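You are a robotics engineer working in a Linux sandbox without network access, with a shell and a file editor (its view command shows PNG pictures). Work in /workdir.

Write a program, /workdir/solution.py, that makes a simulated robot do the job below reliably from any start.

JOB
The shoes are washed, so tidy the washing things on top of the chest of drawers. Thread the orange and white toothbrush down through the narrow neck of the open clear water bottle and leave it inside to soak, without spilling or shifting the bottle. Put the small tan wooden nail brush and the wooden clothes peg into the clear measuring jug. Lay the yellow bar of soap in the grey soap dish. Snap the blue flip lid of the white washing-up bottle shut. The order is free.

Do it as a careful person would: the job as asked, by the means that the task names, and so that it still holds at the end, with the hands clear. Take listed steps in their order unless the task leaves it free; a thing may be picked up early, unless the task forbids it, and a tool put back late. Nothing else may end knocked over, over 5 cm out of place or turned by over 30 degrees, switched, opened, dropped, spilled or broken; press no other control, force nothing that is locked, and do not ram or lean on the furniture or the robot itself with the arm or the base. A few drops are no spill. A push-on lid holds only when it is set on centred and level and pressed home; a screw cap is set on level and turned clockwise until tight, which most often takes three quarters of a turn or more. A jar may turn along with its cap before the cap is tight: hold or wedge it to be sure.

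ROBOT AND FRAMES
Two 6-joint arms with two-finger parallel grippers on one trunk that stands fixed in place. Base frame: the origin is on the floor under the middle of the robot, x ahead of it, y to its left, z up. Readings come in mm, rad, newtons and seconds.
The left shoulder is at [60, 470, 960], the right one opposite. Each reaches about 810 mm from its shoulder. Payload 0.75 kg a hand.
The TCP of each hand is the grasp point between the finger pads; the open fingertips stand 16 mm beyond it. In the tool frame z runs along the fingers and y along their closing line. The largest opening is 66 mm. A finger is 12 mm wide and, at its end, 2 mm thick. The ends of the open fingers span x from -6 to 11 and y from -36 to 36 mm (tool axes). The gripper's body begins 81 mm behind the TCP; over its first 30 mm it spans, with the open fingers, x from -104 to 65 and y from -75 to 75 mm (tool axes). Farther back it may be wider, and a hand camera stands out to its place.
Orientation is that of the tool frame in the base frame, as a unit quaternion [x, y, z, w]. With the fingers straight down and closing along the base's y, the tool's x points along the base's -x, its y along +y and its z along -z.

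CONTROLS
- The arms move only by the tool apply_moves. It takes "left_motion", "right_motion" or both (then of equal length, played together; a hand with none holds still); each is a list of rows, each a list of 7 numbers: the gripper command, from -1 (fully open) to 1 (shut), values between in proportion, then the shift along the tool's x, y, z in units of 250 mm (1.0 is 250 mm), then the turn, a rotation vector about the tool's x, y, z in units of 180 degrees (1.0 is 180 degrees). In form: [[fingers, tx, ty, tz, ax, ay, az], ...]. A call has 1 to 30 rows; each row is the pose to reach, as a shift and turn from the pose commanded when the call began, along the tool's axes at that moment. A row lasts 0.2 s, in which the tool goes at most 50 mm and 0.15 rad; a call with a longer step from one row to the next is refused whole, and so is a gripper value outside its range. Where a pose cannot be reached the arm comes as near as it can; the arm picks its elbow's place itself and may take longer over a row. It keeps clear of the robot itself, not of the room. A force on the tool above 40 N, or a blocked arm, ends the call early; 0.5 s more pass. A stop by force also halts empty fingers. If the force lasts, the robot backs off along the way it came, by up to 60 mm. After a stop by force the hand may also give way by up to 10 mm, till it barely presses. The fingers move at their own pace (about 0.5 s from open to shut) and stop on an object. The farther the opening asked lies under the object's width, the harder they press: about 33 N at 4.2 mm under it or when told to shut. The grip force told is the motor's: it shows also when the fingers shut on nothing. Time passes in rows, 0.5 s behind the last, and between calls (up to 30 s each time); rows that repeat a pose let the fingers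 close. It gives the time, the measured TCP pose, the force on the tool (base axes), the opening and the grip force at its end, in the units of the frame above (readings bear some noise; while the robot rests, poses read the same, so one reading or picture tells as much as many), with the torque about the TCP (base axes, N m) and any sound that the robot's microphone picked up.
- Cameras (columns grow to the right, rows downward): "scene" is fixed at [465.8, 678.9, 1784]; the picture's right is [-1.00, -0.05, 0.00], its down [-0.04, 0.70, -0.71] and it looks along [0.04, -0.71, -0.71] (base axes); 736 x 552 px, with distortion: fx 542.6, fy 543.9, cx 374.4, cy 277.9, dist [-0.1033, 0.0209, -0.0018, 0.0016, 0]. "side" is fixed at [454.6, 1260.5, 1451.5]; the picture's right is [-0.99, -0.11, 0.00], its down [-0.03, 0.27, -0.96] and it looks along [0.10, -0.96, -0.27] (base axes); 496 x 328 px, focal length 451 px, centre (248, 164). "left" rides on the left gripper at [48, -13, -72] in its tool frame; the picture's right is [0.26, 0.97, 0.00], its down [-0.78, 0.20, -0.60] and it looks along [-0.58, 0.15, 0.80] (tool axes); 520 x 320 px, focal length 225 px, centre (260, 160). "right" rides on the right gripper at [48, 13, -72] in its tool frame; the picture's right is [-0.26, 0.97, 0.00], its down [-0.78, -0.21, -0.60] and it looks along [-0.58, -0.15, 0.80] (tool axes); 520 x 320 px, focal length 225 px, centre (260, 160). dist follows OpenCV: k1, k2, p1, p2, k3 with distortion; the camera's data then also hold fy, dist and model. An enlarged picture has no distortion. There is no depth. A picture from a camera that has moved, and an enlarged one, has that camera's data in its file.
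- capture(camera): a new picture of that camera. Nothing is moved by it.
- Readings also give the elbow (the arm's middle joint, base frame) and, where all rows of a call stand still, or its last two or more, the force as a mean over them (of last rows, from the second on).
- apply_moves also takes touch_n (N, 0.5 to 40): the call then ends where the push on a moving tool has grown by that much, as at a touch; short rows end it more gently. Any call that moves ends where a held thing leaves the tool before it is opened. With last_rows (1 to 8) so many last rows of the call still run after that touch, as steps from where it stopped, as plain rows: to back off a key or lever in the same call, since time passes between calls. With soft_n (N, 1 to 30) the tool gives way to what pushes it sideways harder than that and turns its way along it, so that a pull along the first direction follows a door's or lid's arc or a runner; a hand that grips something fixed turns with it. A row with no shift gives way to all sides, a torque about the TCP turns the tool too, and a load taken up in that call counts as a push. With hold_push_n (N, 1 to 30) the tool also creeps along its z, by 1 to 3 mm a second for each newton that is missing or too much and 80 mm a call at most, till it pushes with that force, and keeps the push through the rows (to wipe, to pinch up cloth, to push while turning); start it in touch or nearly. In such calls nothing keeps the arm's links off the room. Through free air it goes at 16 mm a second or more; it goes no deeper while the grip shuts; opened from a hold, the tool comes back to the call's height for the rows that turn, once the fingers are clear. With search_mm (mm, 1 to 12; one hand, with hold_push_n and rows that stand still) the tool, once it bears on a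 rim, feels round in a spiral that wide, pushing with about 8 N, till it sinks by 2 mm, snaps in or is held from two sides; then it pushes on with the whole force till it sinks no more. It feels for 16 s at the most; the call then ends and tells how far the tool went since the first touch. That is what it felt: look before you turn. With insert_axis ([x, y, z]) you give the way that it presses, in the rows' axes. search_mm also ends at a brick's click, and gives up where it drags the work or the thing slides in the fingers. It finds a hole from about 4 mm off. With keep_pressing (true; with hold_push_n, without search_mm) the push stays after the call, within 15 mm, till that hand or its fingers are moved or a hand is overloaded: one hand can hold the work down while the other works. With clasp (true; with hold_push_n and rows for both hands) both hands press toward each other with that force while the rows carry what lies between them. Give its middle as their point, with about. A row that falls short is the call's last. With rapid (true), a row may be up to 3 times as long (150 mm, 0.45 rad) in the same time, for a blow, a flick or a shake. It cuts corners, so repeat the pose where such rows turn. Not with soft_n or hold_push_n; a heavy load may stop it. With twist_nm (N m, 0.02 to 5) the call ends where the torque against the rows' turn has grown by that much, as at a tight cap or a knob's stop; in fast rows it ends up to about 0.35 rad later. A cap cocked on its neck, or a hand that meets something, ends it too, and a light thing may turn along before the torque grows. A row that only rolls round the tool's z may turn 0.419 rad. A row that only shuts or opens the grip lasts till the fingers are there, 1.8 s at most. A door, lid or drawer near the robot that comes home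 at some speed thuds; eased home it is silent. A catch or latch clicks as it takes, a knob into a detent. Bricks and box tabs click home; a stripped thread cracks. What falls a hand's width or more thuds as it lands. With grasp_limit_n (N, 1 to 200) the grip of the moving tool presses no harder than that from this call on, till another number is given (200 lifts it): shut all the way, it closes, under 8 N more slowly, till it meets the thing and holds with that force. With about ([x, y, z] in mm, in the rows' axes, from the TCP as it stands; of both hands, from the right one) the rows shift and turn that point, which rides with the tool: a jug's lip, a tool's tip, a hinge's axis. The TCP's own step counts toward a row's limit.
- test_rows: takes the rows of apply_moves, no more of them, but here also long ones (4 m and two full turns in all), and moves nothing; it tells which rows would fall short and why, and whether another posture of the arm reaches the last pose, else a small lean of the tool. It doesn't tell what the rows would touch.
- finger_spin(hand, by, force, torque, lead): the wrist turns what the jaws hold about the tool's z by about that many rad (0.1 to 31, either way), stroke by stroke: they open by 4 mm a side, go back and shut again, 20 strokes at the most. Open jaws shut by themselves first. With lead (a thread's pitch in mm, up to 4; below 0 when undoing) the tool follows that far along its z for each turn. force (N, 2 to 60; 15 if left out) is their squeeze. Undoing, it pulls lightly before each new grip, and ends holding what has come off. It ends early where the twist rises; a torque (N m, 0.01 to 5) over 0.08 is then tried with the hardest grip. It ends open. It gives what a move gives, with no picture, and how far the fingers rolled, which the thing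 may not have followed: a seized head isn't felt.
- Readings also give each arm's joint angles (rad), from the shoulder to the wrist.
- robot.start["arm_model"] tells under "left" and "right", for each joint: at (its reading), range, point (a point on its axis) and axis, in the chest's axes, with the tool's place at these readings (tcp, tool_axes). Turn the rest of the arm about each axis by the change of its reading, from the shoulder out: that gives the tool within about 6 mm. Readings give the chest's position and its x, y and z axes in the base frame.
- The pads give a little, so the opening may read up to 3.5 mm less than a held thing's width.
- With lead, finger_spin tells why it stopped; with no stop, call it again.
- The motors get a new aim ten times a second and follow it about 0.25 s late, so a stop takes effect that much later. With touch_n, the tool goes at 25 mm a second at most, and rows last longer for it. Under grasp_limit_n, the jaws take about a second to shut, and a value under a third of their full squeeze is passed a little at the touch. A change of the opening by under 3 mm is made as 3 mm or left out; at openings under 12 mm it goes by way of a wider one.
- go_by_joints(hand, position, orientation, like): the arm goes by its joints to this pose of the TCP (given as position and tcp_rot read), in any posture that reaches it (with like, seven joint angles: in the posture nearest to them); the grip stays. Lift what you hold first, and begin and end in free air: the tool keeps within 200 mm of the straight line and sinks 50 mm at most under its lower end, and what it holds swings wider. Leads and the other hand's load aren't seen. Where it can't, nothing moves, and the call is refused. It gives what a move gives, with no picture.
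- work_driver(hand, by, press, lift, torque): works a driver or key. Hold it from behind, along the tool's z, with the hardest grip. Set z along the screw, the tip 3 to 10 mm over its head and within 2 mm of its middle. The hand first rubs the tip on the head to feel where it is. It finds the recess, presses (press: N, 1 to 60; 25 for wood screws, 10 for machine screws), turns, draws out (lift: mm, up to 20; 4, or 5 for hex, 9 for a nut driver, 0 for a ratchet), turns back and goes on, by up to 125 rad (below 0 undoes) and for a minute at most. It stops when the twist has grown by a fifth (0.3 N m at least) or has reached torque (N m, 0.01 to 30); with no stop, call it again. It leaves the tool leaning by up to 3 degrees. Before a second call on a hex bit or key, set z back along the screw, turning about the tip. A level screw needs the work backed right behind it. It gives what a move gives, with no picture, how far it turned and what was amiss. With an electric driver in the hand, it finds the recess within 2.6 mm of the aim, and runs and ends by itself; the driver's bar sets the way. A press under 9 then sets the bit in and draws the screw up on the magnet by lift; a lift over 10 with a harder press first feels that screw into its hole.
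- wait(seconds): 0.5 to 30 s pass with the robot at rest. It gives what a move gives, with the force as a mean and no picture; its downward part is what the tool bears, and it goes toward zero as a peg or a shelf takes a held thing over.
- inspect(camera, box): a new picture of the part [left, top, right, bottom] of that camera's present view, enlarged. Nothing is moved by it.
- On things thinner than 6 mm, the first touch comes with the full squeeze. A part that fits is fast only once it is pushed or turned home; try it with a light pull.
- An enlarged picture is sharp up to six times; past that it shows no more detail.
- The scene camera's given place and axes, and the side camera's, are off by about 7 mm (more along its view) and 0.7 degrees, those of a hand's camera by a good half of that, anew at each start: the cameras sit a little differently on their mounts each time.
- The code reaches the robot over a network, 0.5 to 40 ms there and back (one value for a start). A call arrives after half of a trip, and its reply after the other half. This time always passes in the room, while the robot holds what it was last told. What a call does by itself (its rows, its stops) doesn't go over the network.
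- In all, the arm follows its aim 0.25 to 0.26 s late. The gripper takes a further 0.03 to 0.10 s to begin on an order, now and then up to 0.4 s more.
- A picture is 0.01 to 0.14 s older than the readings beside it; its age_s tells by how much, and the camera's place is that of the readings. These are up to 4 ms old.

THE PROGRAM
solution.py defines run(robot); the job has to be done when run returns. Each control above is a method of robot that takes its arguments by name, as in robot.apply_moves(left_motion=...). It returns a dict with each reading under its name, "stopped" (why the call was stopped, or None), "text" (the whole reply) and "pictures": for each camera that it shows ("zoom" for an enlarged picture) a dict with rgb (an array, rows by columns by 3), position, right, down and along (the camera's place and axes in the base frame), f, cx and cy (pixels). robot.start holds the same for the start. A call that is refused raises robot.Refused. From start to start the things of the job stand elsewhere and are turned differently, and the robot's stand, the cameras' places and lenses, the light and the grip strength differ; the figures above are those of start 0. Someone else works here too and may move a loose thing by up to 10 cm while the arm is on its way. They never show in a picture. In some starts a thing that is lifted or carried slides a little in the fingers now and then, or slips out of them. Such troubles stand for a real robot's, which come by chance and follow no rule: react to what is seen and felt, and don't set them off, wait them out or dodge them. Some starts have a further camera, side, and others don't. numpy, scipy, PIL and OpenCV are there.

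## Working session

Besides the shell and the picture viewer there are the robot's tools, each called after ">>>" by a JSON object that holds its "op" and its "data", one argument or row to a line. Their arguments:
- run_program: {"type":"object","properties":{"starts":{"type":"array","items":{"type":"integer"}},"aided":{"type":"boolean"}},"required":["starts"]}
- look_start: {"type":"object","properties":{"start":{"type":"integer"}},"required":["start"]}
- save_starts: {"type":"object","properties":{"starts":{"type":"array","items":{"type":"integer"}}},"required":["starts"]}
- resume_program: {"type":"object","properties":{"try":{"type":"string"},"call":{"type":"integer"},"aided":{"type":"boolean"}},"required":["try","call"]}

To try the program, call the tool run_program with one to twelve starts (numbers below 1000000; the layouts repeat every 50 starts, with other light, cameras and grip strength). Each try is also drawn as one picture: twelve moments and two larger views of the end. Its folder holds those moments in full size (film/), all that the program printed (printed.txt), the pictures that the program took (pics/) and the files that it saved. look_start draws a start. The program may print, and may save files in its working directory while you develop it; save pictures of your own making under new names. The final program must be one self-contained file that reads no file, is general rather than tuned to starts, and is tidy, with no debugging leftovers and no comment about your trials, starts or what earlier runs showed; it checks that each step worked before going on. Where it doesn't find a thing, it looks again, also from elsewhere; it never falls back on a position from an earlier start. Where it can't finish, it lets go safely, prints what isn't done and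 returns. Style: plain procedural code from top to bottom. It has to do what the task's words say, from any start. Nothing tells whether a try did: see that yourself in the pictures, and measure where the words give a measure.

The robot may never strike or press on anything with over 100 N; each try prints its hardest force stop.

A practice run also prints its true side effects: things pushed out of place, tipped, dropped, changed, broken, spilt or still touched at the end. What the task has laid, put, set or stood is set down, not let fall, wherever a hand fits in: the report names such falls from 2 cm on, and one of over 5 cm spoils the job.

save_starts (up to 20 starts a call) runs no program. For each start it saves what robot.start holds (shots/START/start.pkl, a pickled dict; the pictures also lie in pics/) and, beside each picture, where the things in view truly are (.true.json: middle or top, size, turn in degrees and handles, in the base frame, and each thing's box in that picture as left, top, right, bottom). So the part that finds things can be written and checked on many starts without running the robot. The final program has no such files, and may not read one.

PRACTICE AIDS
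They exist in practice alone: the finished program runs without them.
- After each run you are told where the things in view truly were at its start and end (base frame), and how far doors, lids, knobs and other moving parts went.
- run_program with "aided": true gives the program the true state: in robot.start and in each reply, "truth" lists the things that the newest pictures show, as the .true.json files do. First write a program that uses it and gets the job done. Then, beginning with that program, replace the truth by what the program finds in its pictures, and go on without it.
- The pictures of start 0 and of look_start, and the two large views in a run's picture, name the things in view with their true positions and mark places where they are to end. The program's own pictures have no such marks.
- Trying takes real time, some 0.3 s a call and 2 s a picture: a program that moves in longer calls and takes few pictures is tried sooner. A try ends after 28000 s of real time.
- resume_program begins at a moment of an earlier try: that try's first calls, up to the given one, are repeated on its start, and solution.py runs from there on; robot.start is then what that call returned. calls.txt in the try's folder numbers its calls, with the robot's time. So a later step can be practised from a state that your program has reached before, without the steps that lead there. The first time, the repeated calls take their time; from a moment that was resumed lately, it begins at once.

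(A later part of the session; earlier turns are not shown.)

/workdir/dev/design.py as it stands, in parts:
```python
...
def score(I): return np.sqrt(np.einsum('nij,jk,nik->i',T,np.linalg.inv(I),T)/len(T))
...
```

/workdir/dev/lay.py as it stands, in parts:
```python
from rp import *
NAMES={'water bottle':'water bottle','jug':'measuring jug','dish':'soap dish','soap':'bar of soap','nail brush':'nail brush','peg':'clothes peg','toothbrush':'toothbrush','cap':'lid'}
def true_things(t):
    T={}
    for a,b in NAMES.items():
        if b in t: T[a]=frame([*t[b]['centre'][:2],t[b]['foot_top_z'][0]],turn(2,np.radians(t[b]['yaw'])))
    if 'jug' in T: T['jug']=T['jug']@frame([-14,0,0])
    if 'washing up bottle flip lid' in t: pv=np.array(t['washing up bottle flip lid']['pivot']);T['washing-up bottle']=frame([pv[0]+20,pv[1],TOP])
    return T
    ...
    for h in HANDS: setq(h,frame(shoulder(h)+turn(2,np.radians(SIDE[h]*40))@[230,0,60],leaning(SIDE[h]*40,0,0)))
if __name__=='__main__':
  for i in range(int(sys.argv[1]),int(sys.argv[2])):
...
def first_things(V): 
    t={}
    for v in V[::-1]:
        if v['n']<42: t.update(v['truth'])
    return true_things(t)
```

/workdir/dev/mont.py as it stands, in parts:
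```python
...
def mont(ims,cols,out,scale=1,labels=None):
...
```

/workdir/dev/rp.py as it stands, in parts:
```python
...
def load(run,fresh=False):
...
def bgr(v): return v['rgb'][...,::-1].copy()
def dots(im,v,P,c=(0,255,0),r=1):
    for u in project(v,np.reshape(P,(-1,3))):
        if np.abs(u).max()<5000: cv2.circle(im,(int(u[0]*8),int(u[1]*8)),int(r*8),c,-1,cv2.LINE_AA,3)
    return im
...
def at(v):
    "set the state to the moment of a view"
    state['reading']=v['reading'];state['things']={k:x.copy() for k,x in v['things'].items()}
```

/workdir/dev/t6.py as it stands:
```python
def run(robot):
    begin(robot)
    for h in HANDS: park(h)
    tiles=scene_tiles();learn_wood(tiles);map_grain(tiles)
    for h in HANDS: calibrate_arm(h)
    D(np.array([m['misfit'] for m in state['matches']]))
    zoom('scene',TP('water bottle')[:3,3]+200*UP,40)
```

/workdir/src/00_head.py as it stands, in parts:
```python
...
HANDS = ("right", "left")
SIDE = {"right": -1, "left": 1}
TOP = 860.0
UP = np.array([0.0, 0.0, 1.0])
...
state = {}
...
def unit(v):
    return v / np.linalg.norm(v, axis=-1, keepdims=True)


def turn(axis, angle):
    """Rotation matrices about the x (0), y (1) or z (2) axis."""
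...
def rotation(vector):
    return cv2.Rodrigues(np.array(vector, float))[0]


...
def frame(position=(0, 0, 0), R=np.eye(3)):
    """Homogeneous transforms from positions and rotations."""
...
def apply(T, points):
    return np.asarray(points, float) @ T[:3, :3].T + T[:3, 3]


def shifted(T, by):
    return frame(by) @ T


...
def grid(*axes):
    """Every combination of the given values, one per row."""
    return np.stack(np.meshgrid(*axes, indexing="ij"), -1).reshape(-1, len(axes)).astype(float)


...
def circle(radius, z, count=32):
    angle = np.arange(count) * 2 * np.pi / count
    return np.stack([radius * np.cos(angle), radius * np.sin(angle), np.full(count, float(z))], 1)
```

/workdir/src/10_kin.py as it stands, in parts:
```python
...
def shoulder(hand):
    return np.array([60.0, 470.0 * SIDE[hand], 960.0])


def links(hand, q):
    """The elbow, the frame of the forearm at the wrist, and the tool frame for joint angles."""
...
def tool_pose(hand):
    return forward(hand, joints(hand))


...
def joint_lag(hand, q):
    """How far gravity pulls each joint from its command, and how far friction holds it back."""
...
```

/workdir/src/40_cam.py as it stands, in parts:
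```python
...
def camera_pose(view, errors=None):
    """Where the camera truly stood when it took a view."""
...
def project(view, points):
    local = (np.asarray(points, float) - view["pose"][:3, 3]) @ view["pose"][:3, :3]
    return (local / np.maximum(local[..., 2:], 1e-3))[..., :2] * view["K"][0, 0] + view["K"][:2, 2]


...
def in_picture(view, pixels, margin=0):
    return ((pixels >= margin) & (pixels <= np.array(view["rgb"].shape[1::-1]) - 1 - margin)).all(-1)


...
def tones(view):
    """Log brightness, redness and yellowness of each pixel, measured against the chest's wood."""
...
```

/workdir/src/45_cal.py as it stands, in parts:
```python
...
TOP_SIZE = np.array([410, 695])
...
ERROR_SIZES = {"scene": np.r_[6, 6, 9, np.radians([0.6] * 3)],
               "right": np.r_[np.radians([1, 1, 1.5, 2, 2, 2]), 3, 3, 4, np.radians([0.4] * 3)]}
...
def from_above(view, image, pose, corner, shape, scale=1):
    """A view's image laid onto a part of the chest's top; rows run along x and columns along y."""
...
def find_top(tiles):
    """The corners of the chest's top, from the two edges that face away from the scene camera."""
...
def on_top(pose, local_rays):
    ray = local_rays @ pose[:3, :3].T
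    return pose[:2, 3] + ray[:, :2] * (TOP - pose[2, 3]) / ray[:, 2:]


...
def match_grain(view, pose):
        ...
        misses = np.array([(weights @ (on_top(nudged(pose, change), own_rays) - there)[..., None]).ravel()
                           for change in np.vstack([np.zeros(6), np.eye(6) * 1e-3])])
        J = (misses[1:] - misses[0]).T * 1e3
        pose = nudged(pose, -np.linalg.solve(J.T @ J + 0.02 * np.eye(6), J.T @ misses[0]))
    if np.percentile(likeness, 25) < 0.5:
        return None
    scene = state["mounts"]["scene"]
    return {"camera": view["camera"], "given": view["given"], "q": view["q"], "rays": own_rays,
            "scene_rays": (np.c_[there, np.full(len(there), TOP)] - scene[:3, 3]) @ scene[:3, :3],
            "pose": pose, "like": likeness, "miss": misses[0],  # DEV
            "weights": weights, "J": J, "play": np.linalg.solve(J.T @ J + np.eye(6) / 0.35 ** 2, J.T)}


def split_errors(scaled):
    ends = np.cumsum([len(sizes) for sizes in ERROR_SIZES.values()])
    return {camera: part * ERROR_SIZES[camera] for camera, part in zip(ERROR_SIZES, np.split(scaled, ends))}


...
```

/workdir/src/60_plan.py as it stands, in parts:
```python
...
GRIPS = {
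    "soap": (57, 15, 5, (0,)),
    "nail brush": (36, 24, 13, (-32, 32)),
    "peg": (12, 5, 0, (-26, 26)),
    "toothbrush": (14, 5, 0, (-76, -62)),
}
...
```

View /workdir/v/a.png

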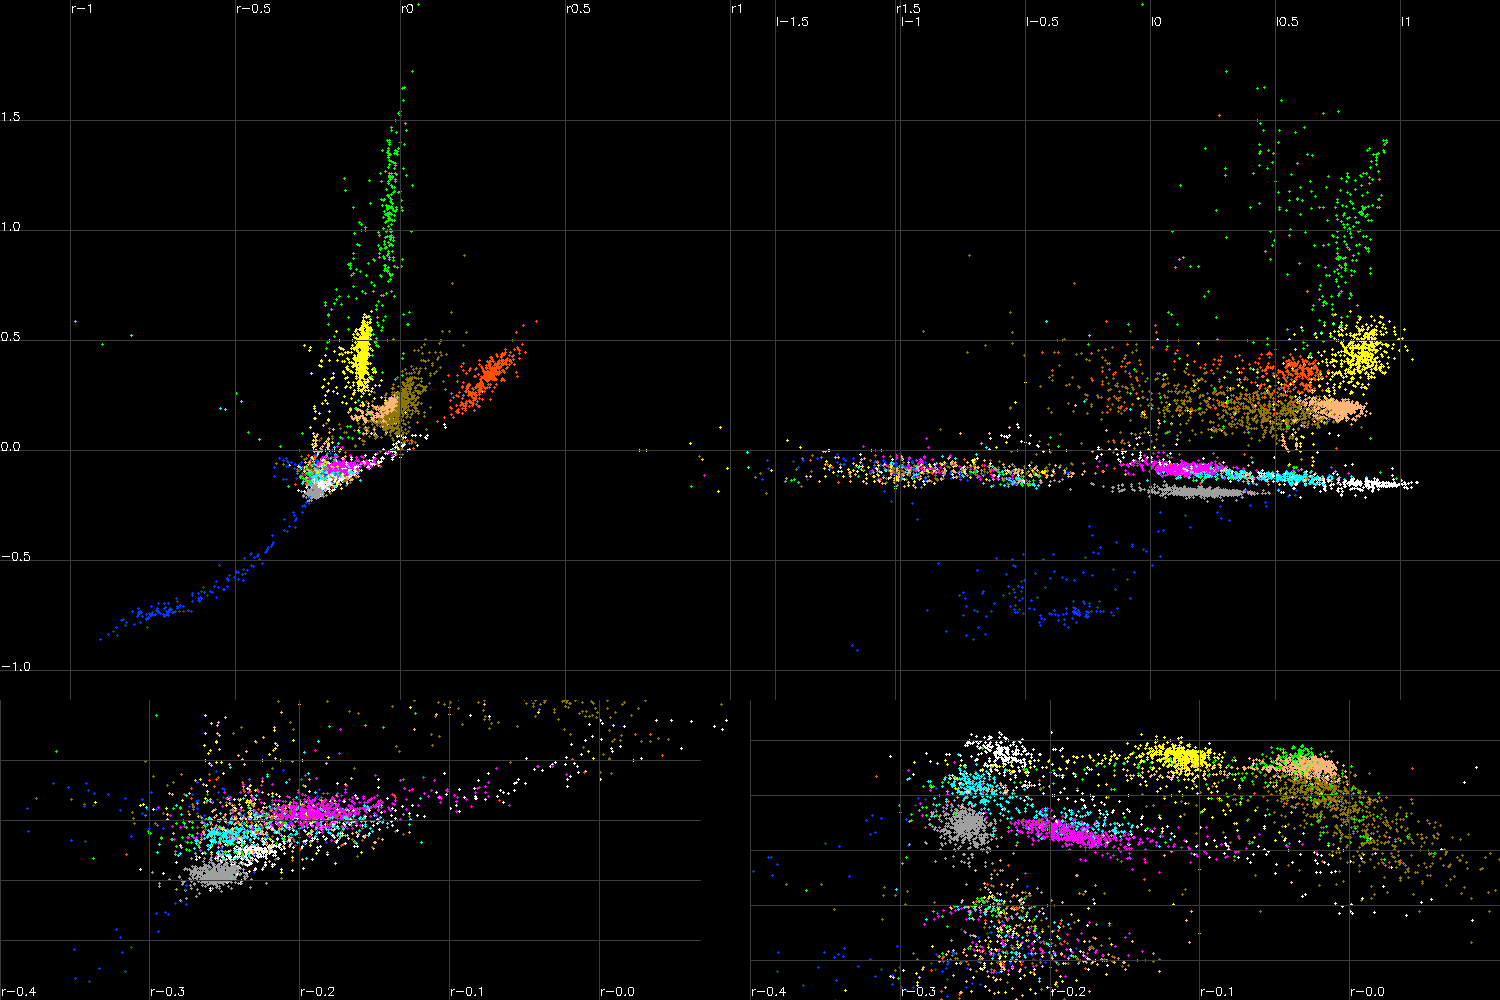

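```bash
cd /workdir && cat > src/50_see.py <<'E'
# ---------------------------------------------------------------- finding things

# Ranges of brightness, redness and yellowness against the wood, as lowest and highest values.
COLOURS = {
    "yellow": [((-0.2, -0.24, 0.24), (2, -0.05, 0.75))],
    "gold": [((-0.3, -0.22, 0.5), (2, 0.12, 4))],
    "tan": [((-0.4, -0.07, 0.08), (2, 0.14, 0.5)), ((0.4, -0.16, 0.08), (2, 0, 0.25))],
    "orange": [((-0.4, 0.14, 0.12), (2, 0.75, 1.2))],
    "white": [((0.3, -0.33, -0.26), (2, -0.12, -0.03))],
    "grey": [((-0.45, -0.33, -0.26), (0.6, -0.19, -0.15))],
    "blue": [((-2, -3, -3), (0.6, -0.38, -0.4))],
    "hazy": [((-0.25, -0.235, -0.13), (0.42, -0.06, 0))],
    "pale": [((-0.3, -1.5, -0.2), (2, -0.07, 0.02)), ((-1, -2, 0), (0.6, -0.3, 1))],
    "black": [((-5, -0.42, -0.3), (-0.4, -0.13, 0.1))],
}


def slab(corner, levels):
    """Points of a stack of rounded rectangles, each given by height, half length and half width."""
    rings = []
    for z, length, width in levels:
        radius = min(corner, width)
        arc = circle(radius, z) @ turn(2, 0.098)
        rings.append(arc + np.sign(arc) * [length - radius, width - radius, 0])
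    return np.vstack(rings)


def drum(*levels):
    """Points of a round solid, from heights and radii."""
    return np.vstack([circle(radius, z) for z, radius in levels])


def rod(*stations):
    """Points of a rod along x, from x, height of the axis, half width and half height at its stations."""
    return np.vstack([np.roll(circle(1, 0, 16), 1, 1) * [0, width, height] + [x, 0, z] for x, z, width, height in stations])


def flip_lid(degrees):
    """Points of the washing-up bottle's lid when it is open by an angle."""
    return (drum((205, 20), (213, 20), (215, 18)) - HINGE) @ turn(1, np.radians(degrees)) + HINGE


HINGE = np.array([-20.0, 0.0, 207.0])
MOUTH = np.array([0.0, 0.0, 213.0])
# The convex, coloured parts of each thing in its own frame.
PARTS = {
    "soap": [("yellow", slab(20, [(0, 34, 19), (3, 40, 25), (9, 43.5, 28.5), (21, 43.5, 28.5), (27, 40, 25), (30, 34, 19)]))],
    "nail brush": [("tan", slab(12, [(14, 44, 14.5), (18, 47.5, 18), (30, 47.5, 18), (34, 44, 14.5)]))],
    "peg": [("tan", slab(1, [(0, 36, 6), (10, 36, 6)]))],
    "toothbrush": [("orange", rod((-71, 4.6, 7.2, 4.4), (-40, 4.6, 7.5, 4.6), (0, 4.1, 5.4, 3.7))),
                   ("white", rod((0, 4.1, 5.2, 3.6), (54, 3, 3.4, 2.4))),
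                   ("white", np.vstack([rod((64, 2.6, 5.8, 2.4), (89, 2.4, 6, 2.4), (95, 2.4, 2, 1.5)),
                                        grid((66, 92), (-4, 4), [16.5])]))],
    "dish": [("grey", slab(28, [(0, 54, 36), (24, 62.5, 45)]))],
    "jug": [("hazy", drum((0, 48), (4, 50))), ("pale", drum((0, 49), (145, 60)))],
    "water bottle": [("gold", drum((197.2, 15.4), (201.4, 15.4))), ("pale", drum((0, 27), (8, 32), (140, 32)))],
    "washing-up bottle": [("blue", drum((191, 20.5), (205, 20.5))), ("blue", flip_lid(150)),
                          ("pale", slab(20, [(0, 20, 37), (8, 23, 40), (165, 23, 40)]))],
    "cap": [("gold", drum((0, 16), (13, 15.5)))],
}


def coloured(view, colour):
    """The mask of a view's pixels that have a colour."""
    if colour not in view:
        masks = [cv2.inRange(tones(view), np.float32(low), np.float32(high)) for low, high in COLOURS[colour]]
        view[colour] = cv2.blur(np.float32(np.max(masks, axis=0) > 0), (3, 3))
    return view[colour]


def colour_map(views, colour, height, corner, shape):
    """For each place at a height over the chest, the share of views that show the colour there."""
    total = 0
    for view in views:
        stack = np.dstack([coloured(view, colour), 1 - coloured(view, "black")])
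        total = total + from_above(view, stack, shifted(view["pose"], -height * UP), corner, shape, 3)
    return total[..., 0] / np.maximum(total[..., 1], 0.6 + 0.15 * sum(view["camera"] in HANDS for view in views))


def stencil(points):
    """Weights that reward colour within the points' footprint and punish it just outside."""
    inside = np.zeros((81, 81), np.float32)
    cv2.fillConvexPoly(inside, cv2.convexHull(np.int32(16 * (points[:, 1::-1] / 3 + 40))), 1, shift=4)
    band = cv2.dilate(inside, np.ones((9, 9))) - cv2.dilate(inside, np.ones((3, 3)))
    return inside / inside.sum() - band / band.sum()


def search(name, views):
    """The place and turn on the chest where the views best show a thing's colours, and the score."""
    corner, shape = state["top"][0] - 30, TOP_SIZE + 60
    maps = [colour_map(views, colour, points[:, 2].mean(), corner, shape) for colour, points in PARTS[name]]
    yaws = np.radians(np.arange(0, 360, 5) if name in GRIPS or name == "dish" else [0])
    scores = np.mean([[cv2.filter2D(seen, -1, stencil(points @ turn(2, -yaw)), borderType=cv2.BORDER_CONSTANT)
                       for yaw in yaws] for seen, (_, points) in zip(maps, PARTS[name])], axis=0)[:, 10:-10, 10:-10]
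    yaw, row, column = np.unravel_index(scores.argmax(), scores.shape)
    return frame([*(state["top"][0] + [3 * row, 3 * column]), TOP], turn(2, yaws[yaw])), scores.max()


def sample(image, pixels):
    pixels = np.float32(np.clip(pixels, -9, 9999))
    return cv2.remap(image, pixels[..., 0], pixels[..., 1], cv2.INTER_LINEAR)


def outline(view, pose, points, count=48):
    """Evenly spread points of a part that lie on its outline in a view, with the outward normals there."""
    pixels = project(view, apply(pose, points))
    hull = cv2.convexHull(np.float32(pixels), returnPoints=False)[:, 0]
    hull = np.r_[hull, hull[0]]
    sides = np.diff(pixels[hull], axis=0) + 1e-9
    along = np.r_[0, np.cumsum(np.linalg.norm(sides, axis=1))]
    marks = (np.arange(count) + 0.5) * along[-1] / count
    spots = np.stack([np.interp(marks, along, column) for column in points[hull].T], 1)
    return spots, unit(sides[np.searchsorted(along, marks) - 1, ::-1] * [1, -1])


def edges(view, pose, colour, points, reach):
    """Where a part's colour ends within reach of its expected outline: points, normals, pixels, mm per pixel."""
    spots, normals = outline(view, pose, points)
    scale = max((apply(pose, points.mean(0)) - view["pose"][:3, 3]) @ view["pose"][:3, 2], 30) / view["K"][0, 0]
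    steps = np.linspace(-1, 1, 25) * max(reach / scale, 3.5)
    expected = project(view, apply(pose, spots))
    probes = expected[:, None] + steps[:, None] * normals[:, None]
    inside = sample(coloured(view, colour), probes)
    ending = np.cumsum(inside - 0.5, axis=1).argmax(1)
    change = (np.gradient(sample(np.float32(view["rgb"]), probes), axis=1) ** 2).sum(2) + 1e-6
    change *= np.abs(steps - steps[ending, None]) < max(2.5, steps[14])
    found = expected + normals * (change @ steps / change.sum(1))[:, None]
    good = (ending > 1) & (ending < 22) & in_picture(view, probes).all(1)
    good &= sample(coloured(view, "black"), (found + 3 * normals)[None])[0] < 0.5
    return spots[good], normals[good], found[good], scale


def outline_misses(pose, pairs):
    """How far, in mm, the found edges lie from the outlines of the thing in a pose."""
    return np.concatenate([((project(view, apply(pose, spots)) - found) * normals).sum(1) * scale / (0.6 + 0.5 * scale)
                           for view, spots, normals, found, scale in pairs])


def fit(parts, views, pose, freedom=(20, 20, 0, 0, 0, 0.3), reaches=(9, 5, 3)):
    """Fit a pose to the outlines in the views; gives it and how many whole outlines bear it out.

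    The freedom tells how far the pose may shift and turn, in its own axes.
    """
    start, change = pose, np.zeros(6)
    for reach in reaches:
        pairs = [(view, *edges(view, pose, colour, points, reach)) for view in views for colour, points in parts]
        for _ in range(5):
            trials = (change + np.vstack([np.eye(6) * 1e-4, np.zeros(6)])) * freedom
            *slopes, misses = [outline_misses(start @ frame(trial[:3], rotation(trial[3:])), pairs) for trial in trials]
            J = (np.array(slopes) - misses).T * 1e4
            weights = 1 / (1 + (misses * 4 / reach) ** 2)
            change -= np.linalg.solve(J.T * weights @ J + np.eye(6), J.T * weights @ misses + change)
        pose = start @ frame((change * freedom)[:3], rotation((change * freedom)[3:]))
    return pose, (np.abs(misses) < 1.5).sum() / (48 * len(parts))


E
cat > dev/see.py <<'E'
from lay import *
def draw(im,v,parts,pose,reach=3):
    for c,P in parts:
        sp,_=outline(v,pose,P);dots(im,v,apply(pose,sp),(0,0,255),.8)
        for u in edges(v,pose,c,P,reach)[2]: cv2.circle(im,(int(u[0]*8),int(u[1]*8)),7,(0,255,0),-1,cv2.LINE_AA,3)
    return im
def err(P,T,n):
    a=np.degrees(np.arctan2(P[1,0],P[0,0])-np.arctan2(T[1,0],T[0,0]));m=360 if n=='toothbrush' else 180
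    return '%3.0f%3.0f'%tuple((P-T)[:2,3])+('%3.0f'%((a+m/2)%m-m/2) if n in GRIPS or n=='dish' else '')
if __name__=='__main__':
  mode=sys.argv[1];print(list(PARTS))
  for run in sorted(sum([glob.glob('runs/'+a+'*') for a in sys.argv[2:]],[])):
    V=load(run);T=first_things(V);V=[v for v in V if v['n']<42 and ('scene_tiles' in v['by'] or 'calibrate_arm' in v['by'])]
    tiles=[v for v in V if v['camera']=='scene'];state['top']=find_top(tiles);W=tiles if mode=='s' else V;s=run[-3:];t=time.time()
    for n in PARTS:
        P,sc=search(n,W);P,su=fit(PARTS[n],W,P,(20,20,0,0,0,.3*(n in GRIPS or n=='dish')));s+='|'+err(P,T.get(n,P),n)+' %.2f%4.1f'%(sc,su)
    print(s,'%.0fs'%(time.time()-t),flush=True)
E
(python3 dev/see.py s 009 010 > /tmp/a.txt 2>&1 & python3 dev/see.py a 009 010 > /tmp/b.txt 2>&1; wait); cat /tmp/a.txt /tmp/b.txt
```

```text
['soap', 'nail brush', 'peg', 'toothbrush', 'dish', 'jug', 'water bottle', 'washing-up bottle', 'cap']
t11| -8 -5 -1 0.62 0.8| -4 -3 -1 0.39 1.7| -1 -3 -0 0.64 0.5| -4 -5  1 0.59 1.2| -8 -2 -1 0.96 1.2| -3 -7 0.42 0.7|-140  5 0.39 0.3| -9 -5 0.62 0.9| -6 -6 0.90 1.0 3s
t19| -1  2  4 0.92 0.5| -3  2  1 0.96 1.0| -4  2  1 0.71 0.9| -2  2 -0 0.80 1.1| -1  4  1 0.96 0.7| -4  4 0.53 0.7| -2  4 0.34 0.6| -1  4 0.44 0.4|-218-131 0.44 0.3 2s
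rt4| -5 -7 27 0.16 0.2| 27 94 65 0.21 0.2|  3 -2  0 0.59 0.5|  1 -4 -0 0.60 0.8| -1 -4 -3 0.96 1.2|  1 -6 0.46 0.8|-161 10 0.38 0.3|  0 -5 0.56 0.7| -0 -6 0.85 1.0 2s
t12| -2 -7  3 0.91 0.7|  2 -8 -1 0.94 1.1|  6 -9 -1 0.66 0.5| -0 -9 -1 0.73 1.4| -3-13 12 0.95 0.7|  4-10 0.50 1.1|  8216 0.44 0.3| -2-11 0.36 0.7|  1-12 0.84 0.8 2s
t14| -5  1  9 0.93 0.5| -5  1  0 0.97 2.0| -5 -0 -1 0.83 0.9| -5 -3 -1 0.79 2.0|  3-12  0 0.97 0.4| -7  1 0.46 0.7|-36178 0.39 0.3| -7  1 0.50 0.4| -6  0 0.92 1.0 2s
t20|  3  2  3 0.93 1.2|  3  2  0 0.97 1.0|  3  2 -0 0.78 0.9|  3  1  1 0.78 1.4|  2  4  0 0.97 0.7|  2  2 0.48 0.5|  2  3 0.34 1.0|  2  3 0.33 0.3|-325-145 0.57 0.4 2s
t22| -2 -0  1 0.93 0.6| -1 -1  1 0.95 1.0| -1 -2 -1 0.71 0.9| -2 -2  1 0.79 0.9| -2  0 -1 0.96 0.6| -2 -3 0.51 0.9|-86257 0.40 0.7| 92  9 0.21 0.0| -3 -2 0.93 1.9 2s
t37|  6 -3 -1 0.37 1.2|  4 -3  0 0.21 0.7|-114-146-51 0.41 0.2|  5 -1  0 0.80 1.0|  5 -2  0 0.96 1.3|  5 -2 0.36 0.7|  5 -2 0.33 1.1|  5 -2 0.63 0.6|  4 -2 0.36 0.4 2s
t47|  3  3  3 0.68 1.2|  3 -2  1 0.64 1.4|-108-296-52 0.65 0.3|  2 -0 -1 0.50 1.2|  2 -2  0 0.95 1.8|  2 -2 0.52 0.6| 12157 0.35 0.0| -0 -3 0.59 0.6|  1 -2 0.89 0.9 2s
rt6| -8 -3 -1 0.90 0.8| -4 -2 -0 0.98 1.5| -3 -3 -0 0.88 1.0| -0-10 -0 0.71 2.2| -5 -4 -5 0.96 0.5| -0 -5 0.43 0.9|-86278 0.41 0.6| 47108 0.21 0.2| -5 -7 0.96 2.0 2s
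rt7| -2  3  0 0.80 0.8| -2  2  0 0.98 1.0| -4  2 -0 0.82 1.1| -1  2 -0 0.61 1.0| -1  1 -0 0.96 1.5| -2  2 0.51 0.5| -2 -6 0.38 0.2| -2  2 0.68 0.9|  0  0 0.97 1.0 2s
['soap', 'nail brush', 'peg', 'toothbrush', 'dish', 'jug', 'water bottle', 'washing-up bottle', 'cap']
t11| -6 -4 -6 0.81 6.3| -4 -3 -1 0.69 8.4| -1 -3 -1 0.70 6.1| -3 -5  0 0.67 7.7| -8 -3 -1 0.80 4.3| -2 -6 0.33 2.7| 96479 0.24 0.1| -9 -5 0.40 1.9| -6 -6 0.74 6.3 4s
t19| -0  3  1 0.82 6.9| -3  2  1 0.67 5.4| -4  2  1 0.61 4.5| -2  2 -0 0.72 6.9|  0  4 -0 0.76 5.2| -2  3 0.45 3.0|104-377 0.24 0.0|  0  3 0.34 2.5|  0  6 0.48 4.1 4s
rt4| -1 -3  2 0.69 4.5|  1 -4 -0 0.61 8.2|  1 -4  0 0.65 4.5|  0 -5  0 0.65 7.9| -1 -4 -1 0.79 5.6|  2 -5 0.41 3.8|126-213 0.23 0.0| -1 -6 0.36 1.8|  0 -5 0.75 7.8 4s
t12| -2 -6  4 0.79 4.3|  2 -8 -1 0.7510.4|  6 -8 -1 0.75 5.5| -0 -9 -1 0.67 8.5| -3 -8 -1 0.77 5.2|  6-11 0.43 3.2| 96429 0.24 0.1| -3-11 0.26 1.5|  1-13 0.53 5.1 4s
t14| -6  1  4 0.78 4.1| -5  1 -0 0.71 9.3| -5 -0 -0 0.80 6.2| -6  0 -1 0.7010.6| -6 -0  1 0.78 4.4| 49181 0.31 0.1| -6  1 0.30 4.2| -6 -0 0.34 2.3| -7  0 0.73 6.5 3s
t20|  3  2  2 0.81 5.9|  3  1  0 0.74 6.9|  3  1 -0 0.72 7.4|  3  1  0 0.66 8.6|  4  4 -0 0.76 4.3|  4  0 0.41 2.9|  3  2 0.27 3.7|  3  3 0.27 1.1|  4  2 0.53 4.5 4s
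t22| -2 -1  2 0.76 4.6| -2 -1  1 0.71 6.7| -1 -1 -0 0.82 7.4| -2 -1  1 0.70 8.0| -3 -1 -0 0.75 3.2| -1 -3 0.41 4.5| 35427 0.25 0.1| -5 -2 0.24 0.7| -3 -2 0.70 5.8 4s
t37|  5 -3  0 0.66 6.2|  5 -3  0 0.62 5.9|  5 -2 -0 0.55 4.1|  5 -2 -1 0.50 6.5|  8 -2  0 0.66 3.4| 46-561 0.32 0.3|165476 0.24 0.1|  5 -2 0.31 0.9|  7 -2 0.45 4.0 3s
t47|  1 -1 -5 0.80 5.9|  2 -1  0 0.75 5.6|  1 -0  0 0.78 8.1|  1 -1  0 0.61 6.4|  1 -2  0 0.81 4.8|  2 -2 0.44 4.7|122-193 0.23 0.1| -0 -2 0.29 1.3| -1 -1 0.70 5.1 4s
rt6| -8 -4 -3 0.81 3.5| -4 -3  0 0.77 7.3| -3 -3 -0 0.70 6.9| -3 -6 -1 0.62 6.9| -6 -3  0 0.73 3.7|  1 -5 0.38 2.8| 47495 0.25 0.0| -8 -6 0.26 0.9| -5 -7 0.80 6.9 4s
rt7| -1  1 -3 0.75 6.9| -2  1  0 0.68 8.6| -2  2 -1 0.70 6.7| -1  1  0 0.61 8.0| -0  1  0 0.77 4.7| -2  2 0.39 2.1|149-269 0.23 0.1| -1  1 0.39 2.4|  0  0 0.54 5.0 4s
```

```bash
cd /workdir && cat > /tmp/t.py <<'E'
import sys;sys.path.insert(0,'/workdir/dev')
from lay import *
ims=[]
for run in ('009_start4','010_start37','010_start47','010_start22','010_start6','010_start12'):
    V=load(run);tiles=[v for v in V if 'scene_tiles' in v['by']]
    im=np.max([from_above(t,bgr(t),t['pose'],(260,-600),(700,1100),2) for t in tiles],0);ims.append(im)
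    at(tiles[0]);print(run,tiles[0]['pose'][:3,3],[tool_pose(h)[:3,3] for h in HANDS])
    x=np.concatenate([state["errors"][c]/s for c,s in ERROR_SIZES.items()]);r=least_squares(calibration_misses,x,method='lm');C=np.linalg.inv(r.jac.T@r.jac)
    def f(x):
        e=split_errors(x);p=camera_pose(tiles[0],e);return on_top(p,((np.array([[520,-50,TOP]])-tiles[0]['pose'][:3,3])@tiles[0]['pose'][:3,:3]))[0]
    J=np.array([(f(r.x+d*1e-3)-f(r.x))*1e3 for d in np.eye(30)]).T;print('  sd',np.sqrt(np.diag(J@C@J.T)),'moved',f(r.x)-f(x),'prior',round((r.x**2).sum()))
mont(ims,3,'v/a.png')
E
python3 /tmp/t.py
```

```text
009_start4 [-208.7 -533.1 1565.7] [array([ 193.5, -847.8, 1016.8]), array([ 285.4,  522.4, 1018. ])]
  sd [0.2 0.3] moved [ 0. -0.] prior 22
010_start37 [-105.  -526.7 1660.9] [array([ 197.8, -849.8, 1016.7]), array([ 286.2,  525.5, 1019.6])]
  sd [0.8 0.9] moved [0. 0.] prior 25
010_start47 [  599.1 -1096.5  1722.4] [array([ 235. , -618.6, 1016.1]), array([ 285.2,  526.3, 1016.8])]
  sd [0.2 0.3] moved [ 0. -0.] prior 17
010_start22 [ 284.1  663.1 1790.6] [array([ 277.1, -529.5, 1015.6]), array([ 239.3,  615. , 1015.9])]
  sd [0.5 0.5] moved [ 0. -0.] prior 18
010_start6 [ 283.   554.8 1889.8] [array([ 270.4, -529.1, 1016.7]), array([ 448.3,  571. , 1018.3])]
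  sd [0.2 0.3] moved [0. 0.] prior 13
010_start12 [ 452.8  838.7 2061. ] [array([ 274.8, -531.8, 1014.1]), array([ 250.2,  613. , 1017.6])]
  sd [0.2 0.3] moved [-0. -0.] prior 24
```

View /workdir/v/a.png

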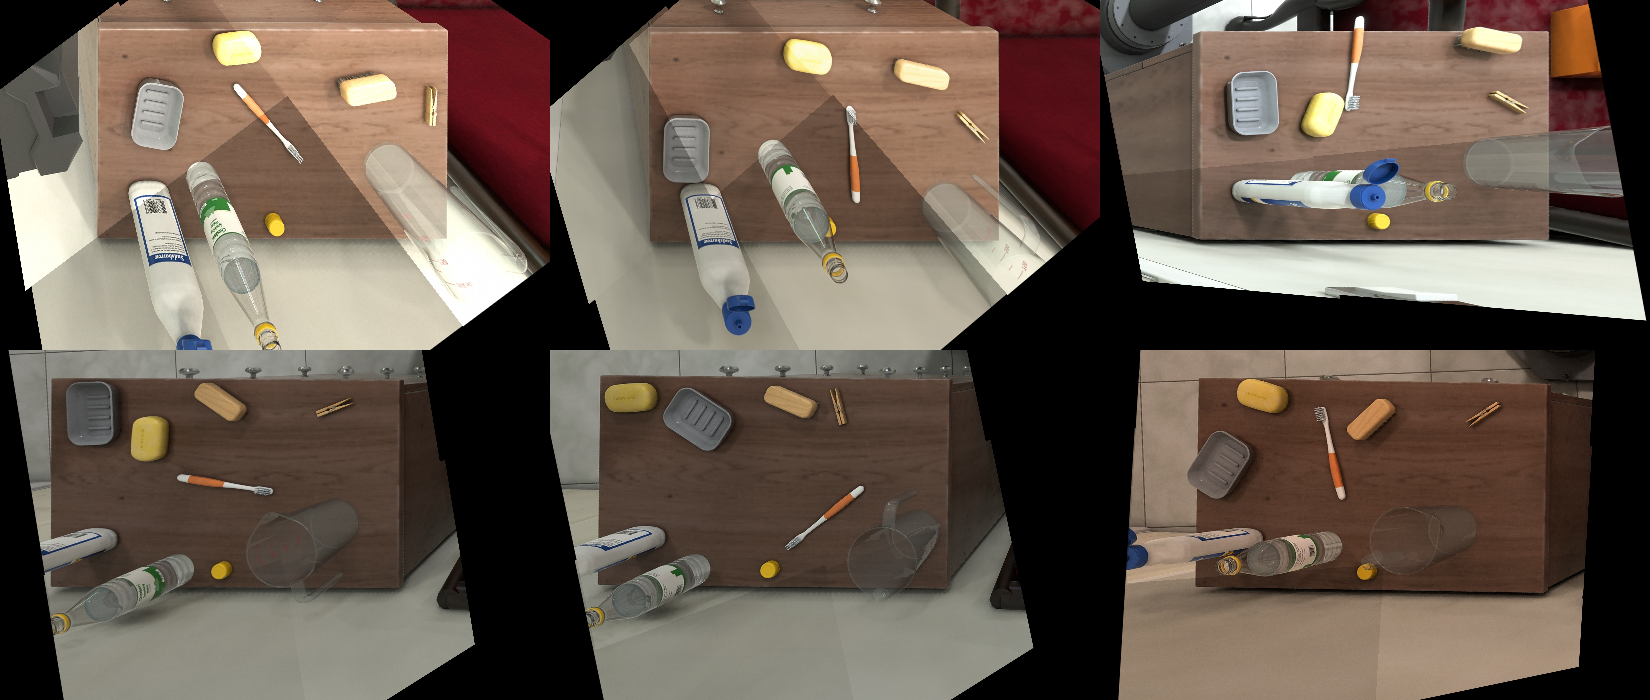

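```bash
cd /workdir && cat > /tmp/t.py <<'E'
import sys;sys.path.insert(0,'/workdir/dev')
from lay import *
np.set_printoptions(precision=2)
def model(x,kind):
    e=split_errors(x[:30]);z=x[30:];scene=camera_pose({"camera":"scene","given":state["mounts"]["scene"]},e);out=[x]
    for m in state['matches']:
        h=m['camera'];k=HANDS.index(h);ee=dict(e)
        if kind=='sag':
            sag=joint_lag(h,m['q'])[0];el=links(h,m['q']);ee[h]=e[h].copy();ee[h][[1,3,4]]+=z[:3]*sag[[1,3,4]]
            ow=np.r_[np.cos(m['q'][0]),np.sin(m['q'][0]),0];ee[h][2]+=z[3]*.001*(5.47*el[1][:3,2]+1.07*el[2][:3,2])@ow
        P=camera_pose(m,ee)
        if kind=='trunk': P=frame([500,0,TOP+3*z[0]],rotation(np.radians([.4*z[1],.4*z[2],0])))@shifted(P,[-500,0,-TOP])
        if kind=='arms': P=shifted(P,SIDE[h]*2*z[:3])
        gap=on_top(P,m['rays'])-on_top(scene,m['scene_rays']);miss=(m['weights']@gap[...,None]).ravel();play=m['play']@miss
        out+=[miss-m['J']@play,play/.35]
    return np.concatenate(out)
for run in sorted(glob.glob('runs/009*')+glob.glob('runs/010*')):
    V=load(run);x=np.concatenate([state["errors"][c]/s for c,s in ERROR_SIZES.items()]);c0=(model(x,'')**2).sum();s=run[-3:]+' play %.0f/%d'%(sum(m['misfit']**2 for m in state['matches'])/.35**2,6*len(state['matches'])-28)
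    for kind,n,u in(('trunk',3,[3,.4,.4]),('arms',3,2),('sag',4,1)):
        r=least_squares(model,np.r_[x,np.zeros(n)],args=(kind,),method='lm',xtol=1e-4);s+=' | %s %.0f %s'%(kind,c0-2*r.cost,r.x[30:]*u)
    print(s)
print(V[0]['reading']['left_tcp_rot'],V[0]['reading']['left_position'])
E
python3 /tmp/t.py
```

```text
t11 play 237/68 | trunk 124 [-3.67 -0.    0.17] | arms 127 [-3.89  2.5  -0.06] | sag 11 [-0.07  0.08  0.27 -1.39]
t19 play 146/62 | trunk 55 [ 0.8   0.11 -0.21] | arms 47 [ 1.64 -1.35  1.45] | sag 4 [-0.04  0.1  -0.1   0.72]
rt4 play 83/62 | trunk 35 [ 0.79 -0.11 -0.01] | arms 28 [ 0.2  -1.28 -0.15] | sag 1 [-0.04  0.03  0.14 -0.04]
t12 play 76/44 | trunk 28 [-1.23 -0.08  0.04] | arms 34 [-3.87  1.13 -0.8 ] | sag 7 [-0.04  0.14  0.35 -0.05]
t14 play 59/44 | trunk 24 [ 1.08  0.09 -0.15] | arms 4 [-0.15 -0.52  0.31] | sag 18 [-0.05 -0.28 -0.06  0.08]
t20 play 103/44 | trunk 65 [-1.3   0.15  0.17] | arms 26 [0.11 0.34 1.63] | sag 14 [-0.04  0.21  0.31 -1.11]
t22 play 19/26 | trunk 9 [ 0.57  0.02 -0.15] | arms 0 [ 0.17 -0.26  0.17] | sag 4 [-0.01 -0.18  0.12  0.43]
t37 play 44/20 | trunk 43 [-1.84 -0.13  0.24] | arms 9 [ 1.07  0.65 -1.38] | sag 16 [-0.17  0.22  0.48 -1.4 ]
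t47 play 121/44 | trunk 74 [ 2.6   0.04 -0.35] | arms 6 [ 0.73 -0.45  0.5 ] | sag 64 [-0.08 -0.54 -0.29  1.39]
rt6 play 69/44 | trunk 29 [-1.79  0.04  0.17] | arms 6 [-2.81  0.08  0.6 ] | sag 33 [-0.01  0.37  0.32 -0.66]
rt7 play 127/44 | trunk 29 [-1.42  0.09  0.13] | arms 5 [ 0.27 -0.57  0.24] | sag 30 [-0.08  0.35  0.18 -0.15]
[-0.129, 0.992, -0.001, -0.008] [281.6, 528.2, 1018.0]
```

```bash
cd /workdir && cat > /tmp/t.py <<'E'
import sys;sys.path.insert(0,'/workdir/dev')
from lay import *
np.set_printoptions(precision=1)
def base(h,z): return frame(shoulder(h)+8*z[:3],rotation(np.radians(.5*z[3:])))@frame(-shoulder(h))
def model(x):
    e=split_errors(x[:30]);z=x[30:].reshape(2,6);scene=camera_pose({"camera":"scene","given":state["mounts"]["scene"]},e);out=[x];pl=0
    for m in state['matches']:
        h=m['camera'];P=base(h,z[HANDS.index(h)])@camera_pose(m,e)
        gap=on_top(P,m['rays'])-on_top(scene,m['scene_rays']);miss=(m['weights']@gap[...,None]).ravel();play=m['play']@miss
        out+=[miss-m['J']@play,play/.35];pl+=(play**2).sum()/.35**2
    out.append((on_top(scene,AR)-AT).ravel()/.5);model.pl=pl
    return np.concatenate(out)
for run in sorted(glob.glob('runs/009*')+glob.glob('runs/010*')):
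    V=load(run);T=first_things(V);V=[v for v in V if v['n']<42];AR=[];AT=[];tiles=[v for v in V if 'scene_tiles' in v['by']];state['top']=find_top(tiles)
    for n in('nail brush','peg','toothbrush'):
        P=fit(PARTS[n],V,search(n,V)[0])[0];AR.append((P[:3,3]-tiles[0]['pose'][:3,3])@tiles[0]['pose'][:3,:3]);AT.append(T[n][:2,3])
    AR,AT=np.array(AR),np.array(AT)
    x=np.concatenate([state["errors"][c]/s for c,s in ERROR_SIZES.items()])
    r=least_squares(model,np.r_[x,np.zeros(12)],method='lm',xtol=1e-4);z=r.x[30:].reshape(2,6)*[8,8,8,.5,.5,.5];e=split_errors(r.x[:30]);model(r.x)
    print(run[-3:],'play %.0f/%d'%(model.pl,6*len(state['matches'])-36),*z,np.degrees(e['right'][:6]),np.degrees(e['left'][:6]))
E
python3 /tmp/t.py
```

```text
t11 play 41/60 [ 9.8 -2.7 -1.2  0.3 -0.2 -0.2] [-2.9 -0.  -1.2 -0.1  0.2  0.1] [-0.7  0.1  0.2  3.   2.5  3.2] [ 0.4 -0.5  0.3 -1.5 -1.3  0.1]
t19 play 66/54 [-0.4  4.2 -4.4 -0.2  0.2  0.1] [ 6.3  0.2 -0.3  0.2 -0.3 -0. ] [ 0.3 -1.   0.5 -1.2 -0.6  2.6] [-0.2  0.1  0.1  0.1  1.5  0.1]
rt4 play 26/54 [ 1.2  4.  -0.  -0.3  0.1  0.2] [-1.7  1.5 -0.1 -0.1 -0.   0.2] [ 0.9 -0.2  0.2 -3.8 -0.1  3.9] [ 0.6 -0.   0.1 -2.4 -0.7 -0.5]
t12 play 35/36 [ 6.1  0.2  0.2 -0.1 -0.1  0. ] [-11.5   2.2  -0.9   0.    0.1   0.2] [ 0.  -0.2  0.5 -0.1  0.8 -0.5] [ 0.8 -0.  -0.4 -3.2 -2.5 -0.6]
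t14 play 15/36 [ 6.4  0.5 -0.3  0.2 -0.  -0.1] [ 6.  -0.9 -0.3 -0.  -0.3  0. ] [-0.5 -0.3  0.7  1.8  0.6 -0.5] [0.  0.  0.6 0.2 0.9 0. ]
t20 play 22/36 [-5.1  0.3 -1.2  0.1  0.4 -0.1] [-2.3  0.3  1.3  0.1 -0.1 -0. ] [-0.4 -0.6  0.3  1.4 -1.6 -0.6] [-0.   0.1  0.2  0.1 -0.9  2.7]
t22 play 9/18 [ 3.   0.8 -0.6  0.  -0.2 -0. ] [ 3.   1.  -2.5 -0.  -0.3  0.1] [-0.1  0.1  0.2  0.1  0.7  0.3] [ 0.3 -0.3  0.4 -2.1 -1.  -0.5]
t37 play 19/12 [-10.1   1.6   2.5  -0.2   0.2   0. ] [-4.3  2.1 -1.1 -0.1  0.2  0.2] [ 0.1 -0.3 -0.1 -0.6 -2.4 -3.3] [ 0.6 -0.3 -0.1 -2.5 -1.   0.2]
t47 play 23/36 [-1.2  1.3 -0.2  0.1 -0.3  0. ] [ 0.2  1.2  0.4 -0.1 -0.5  0.1] [ 0.   0.2  0.4 -0.4 -0.8  2.8] [ 0.5  0.4  0.5 -2.2 -1.1  0.6]
rt6 play 22/36 [10.  -0.3 -2.  -0.   0.1  0. ] [-4.2 -1.8 -0.4  0.2  0.4 -0.1] [ 0.  -0.1 -0.2  0.3  2.9  1.6] [-0.4 -0.2 -0.5  1.9 -0.2  3.5]
rt7 play 14/36 [-1.1  2.3 -1.5 -0.1  0.6  0.1] [ 5.  -0.7 -1.7  0.1 -0.2 -0.2] [ 0.3 -0.5 -0.2 -1.3 -0.   0.8] [-0.6  0.2 -0.2  1.9  1.6  1.2]
```

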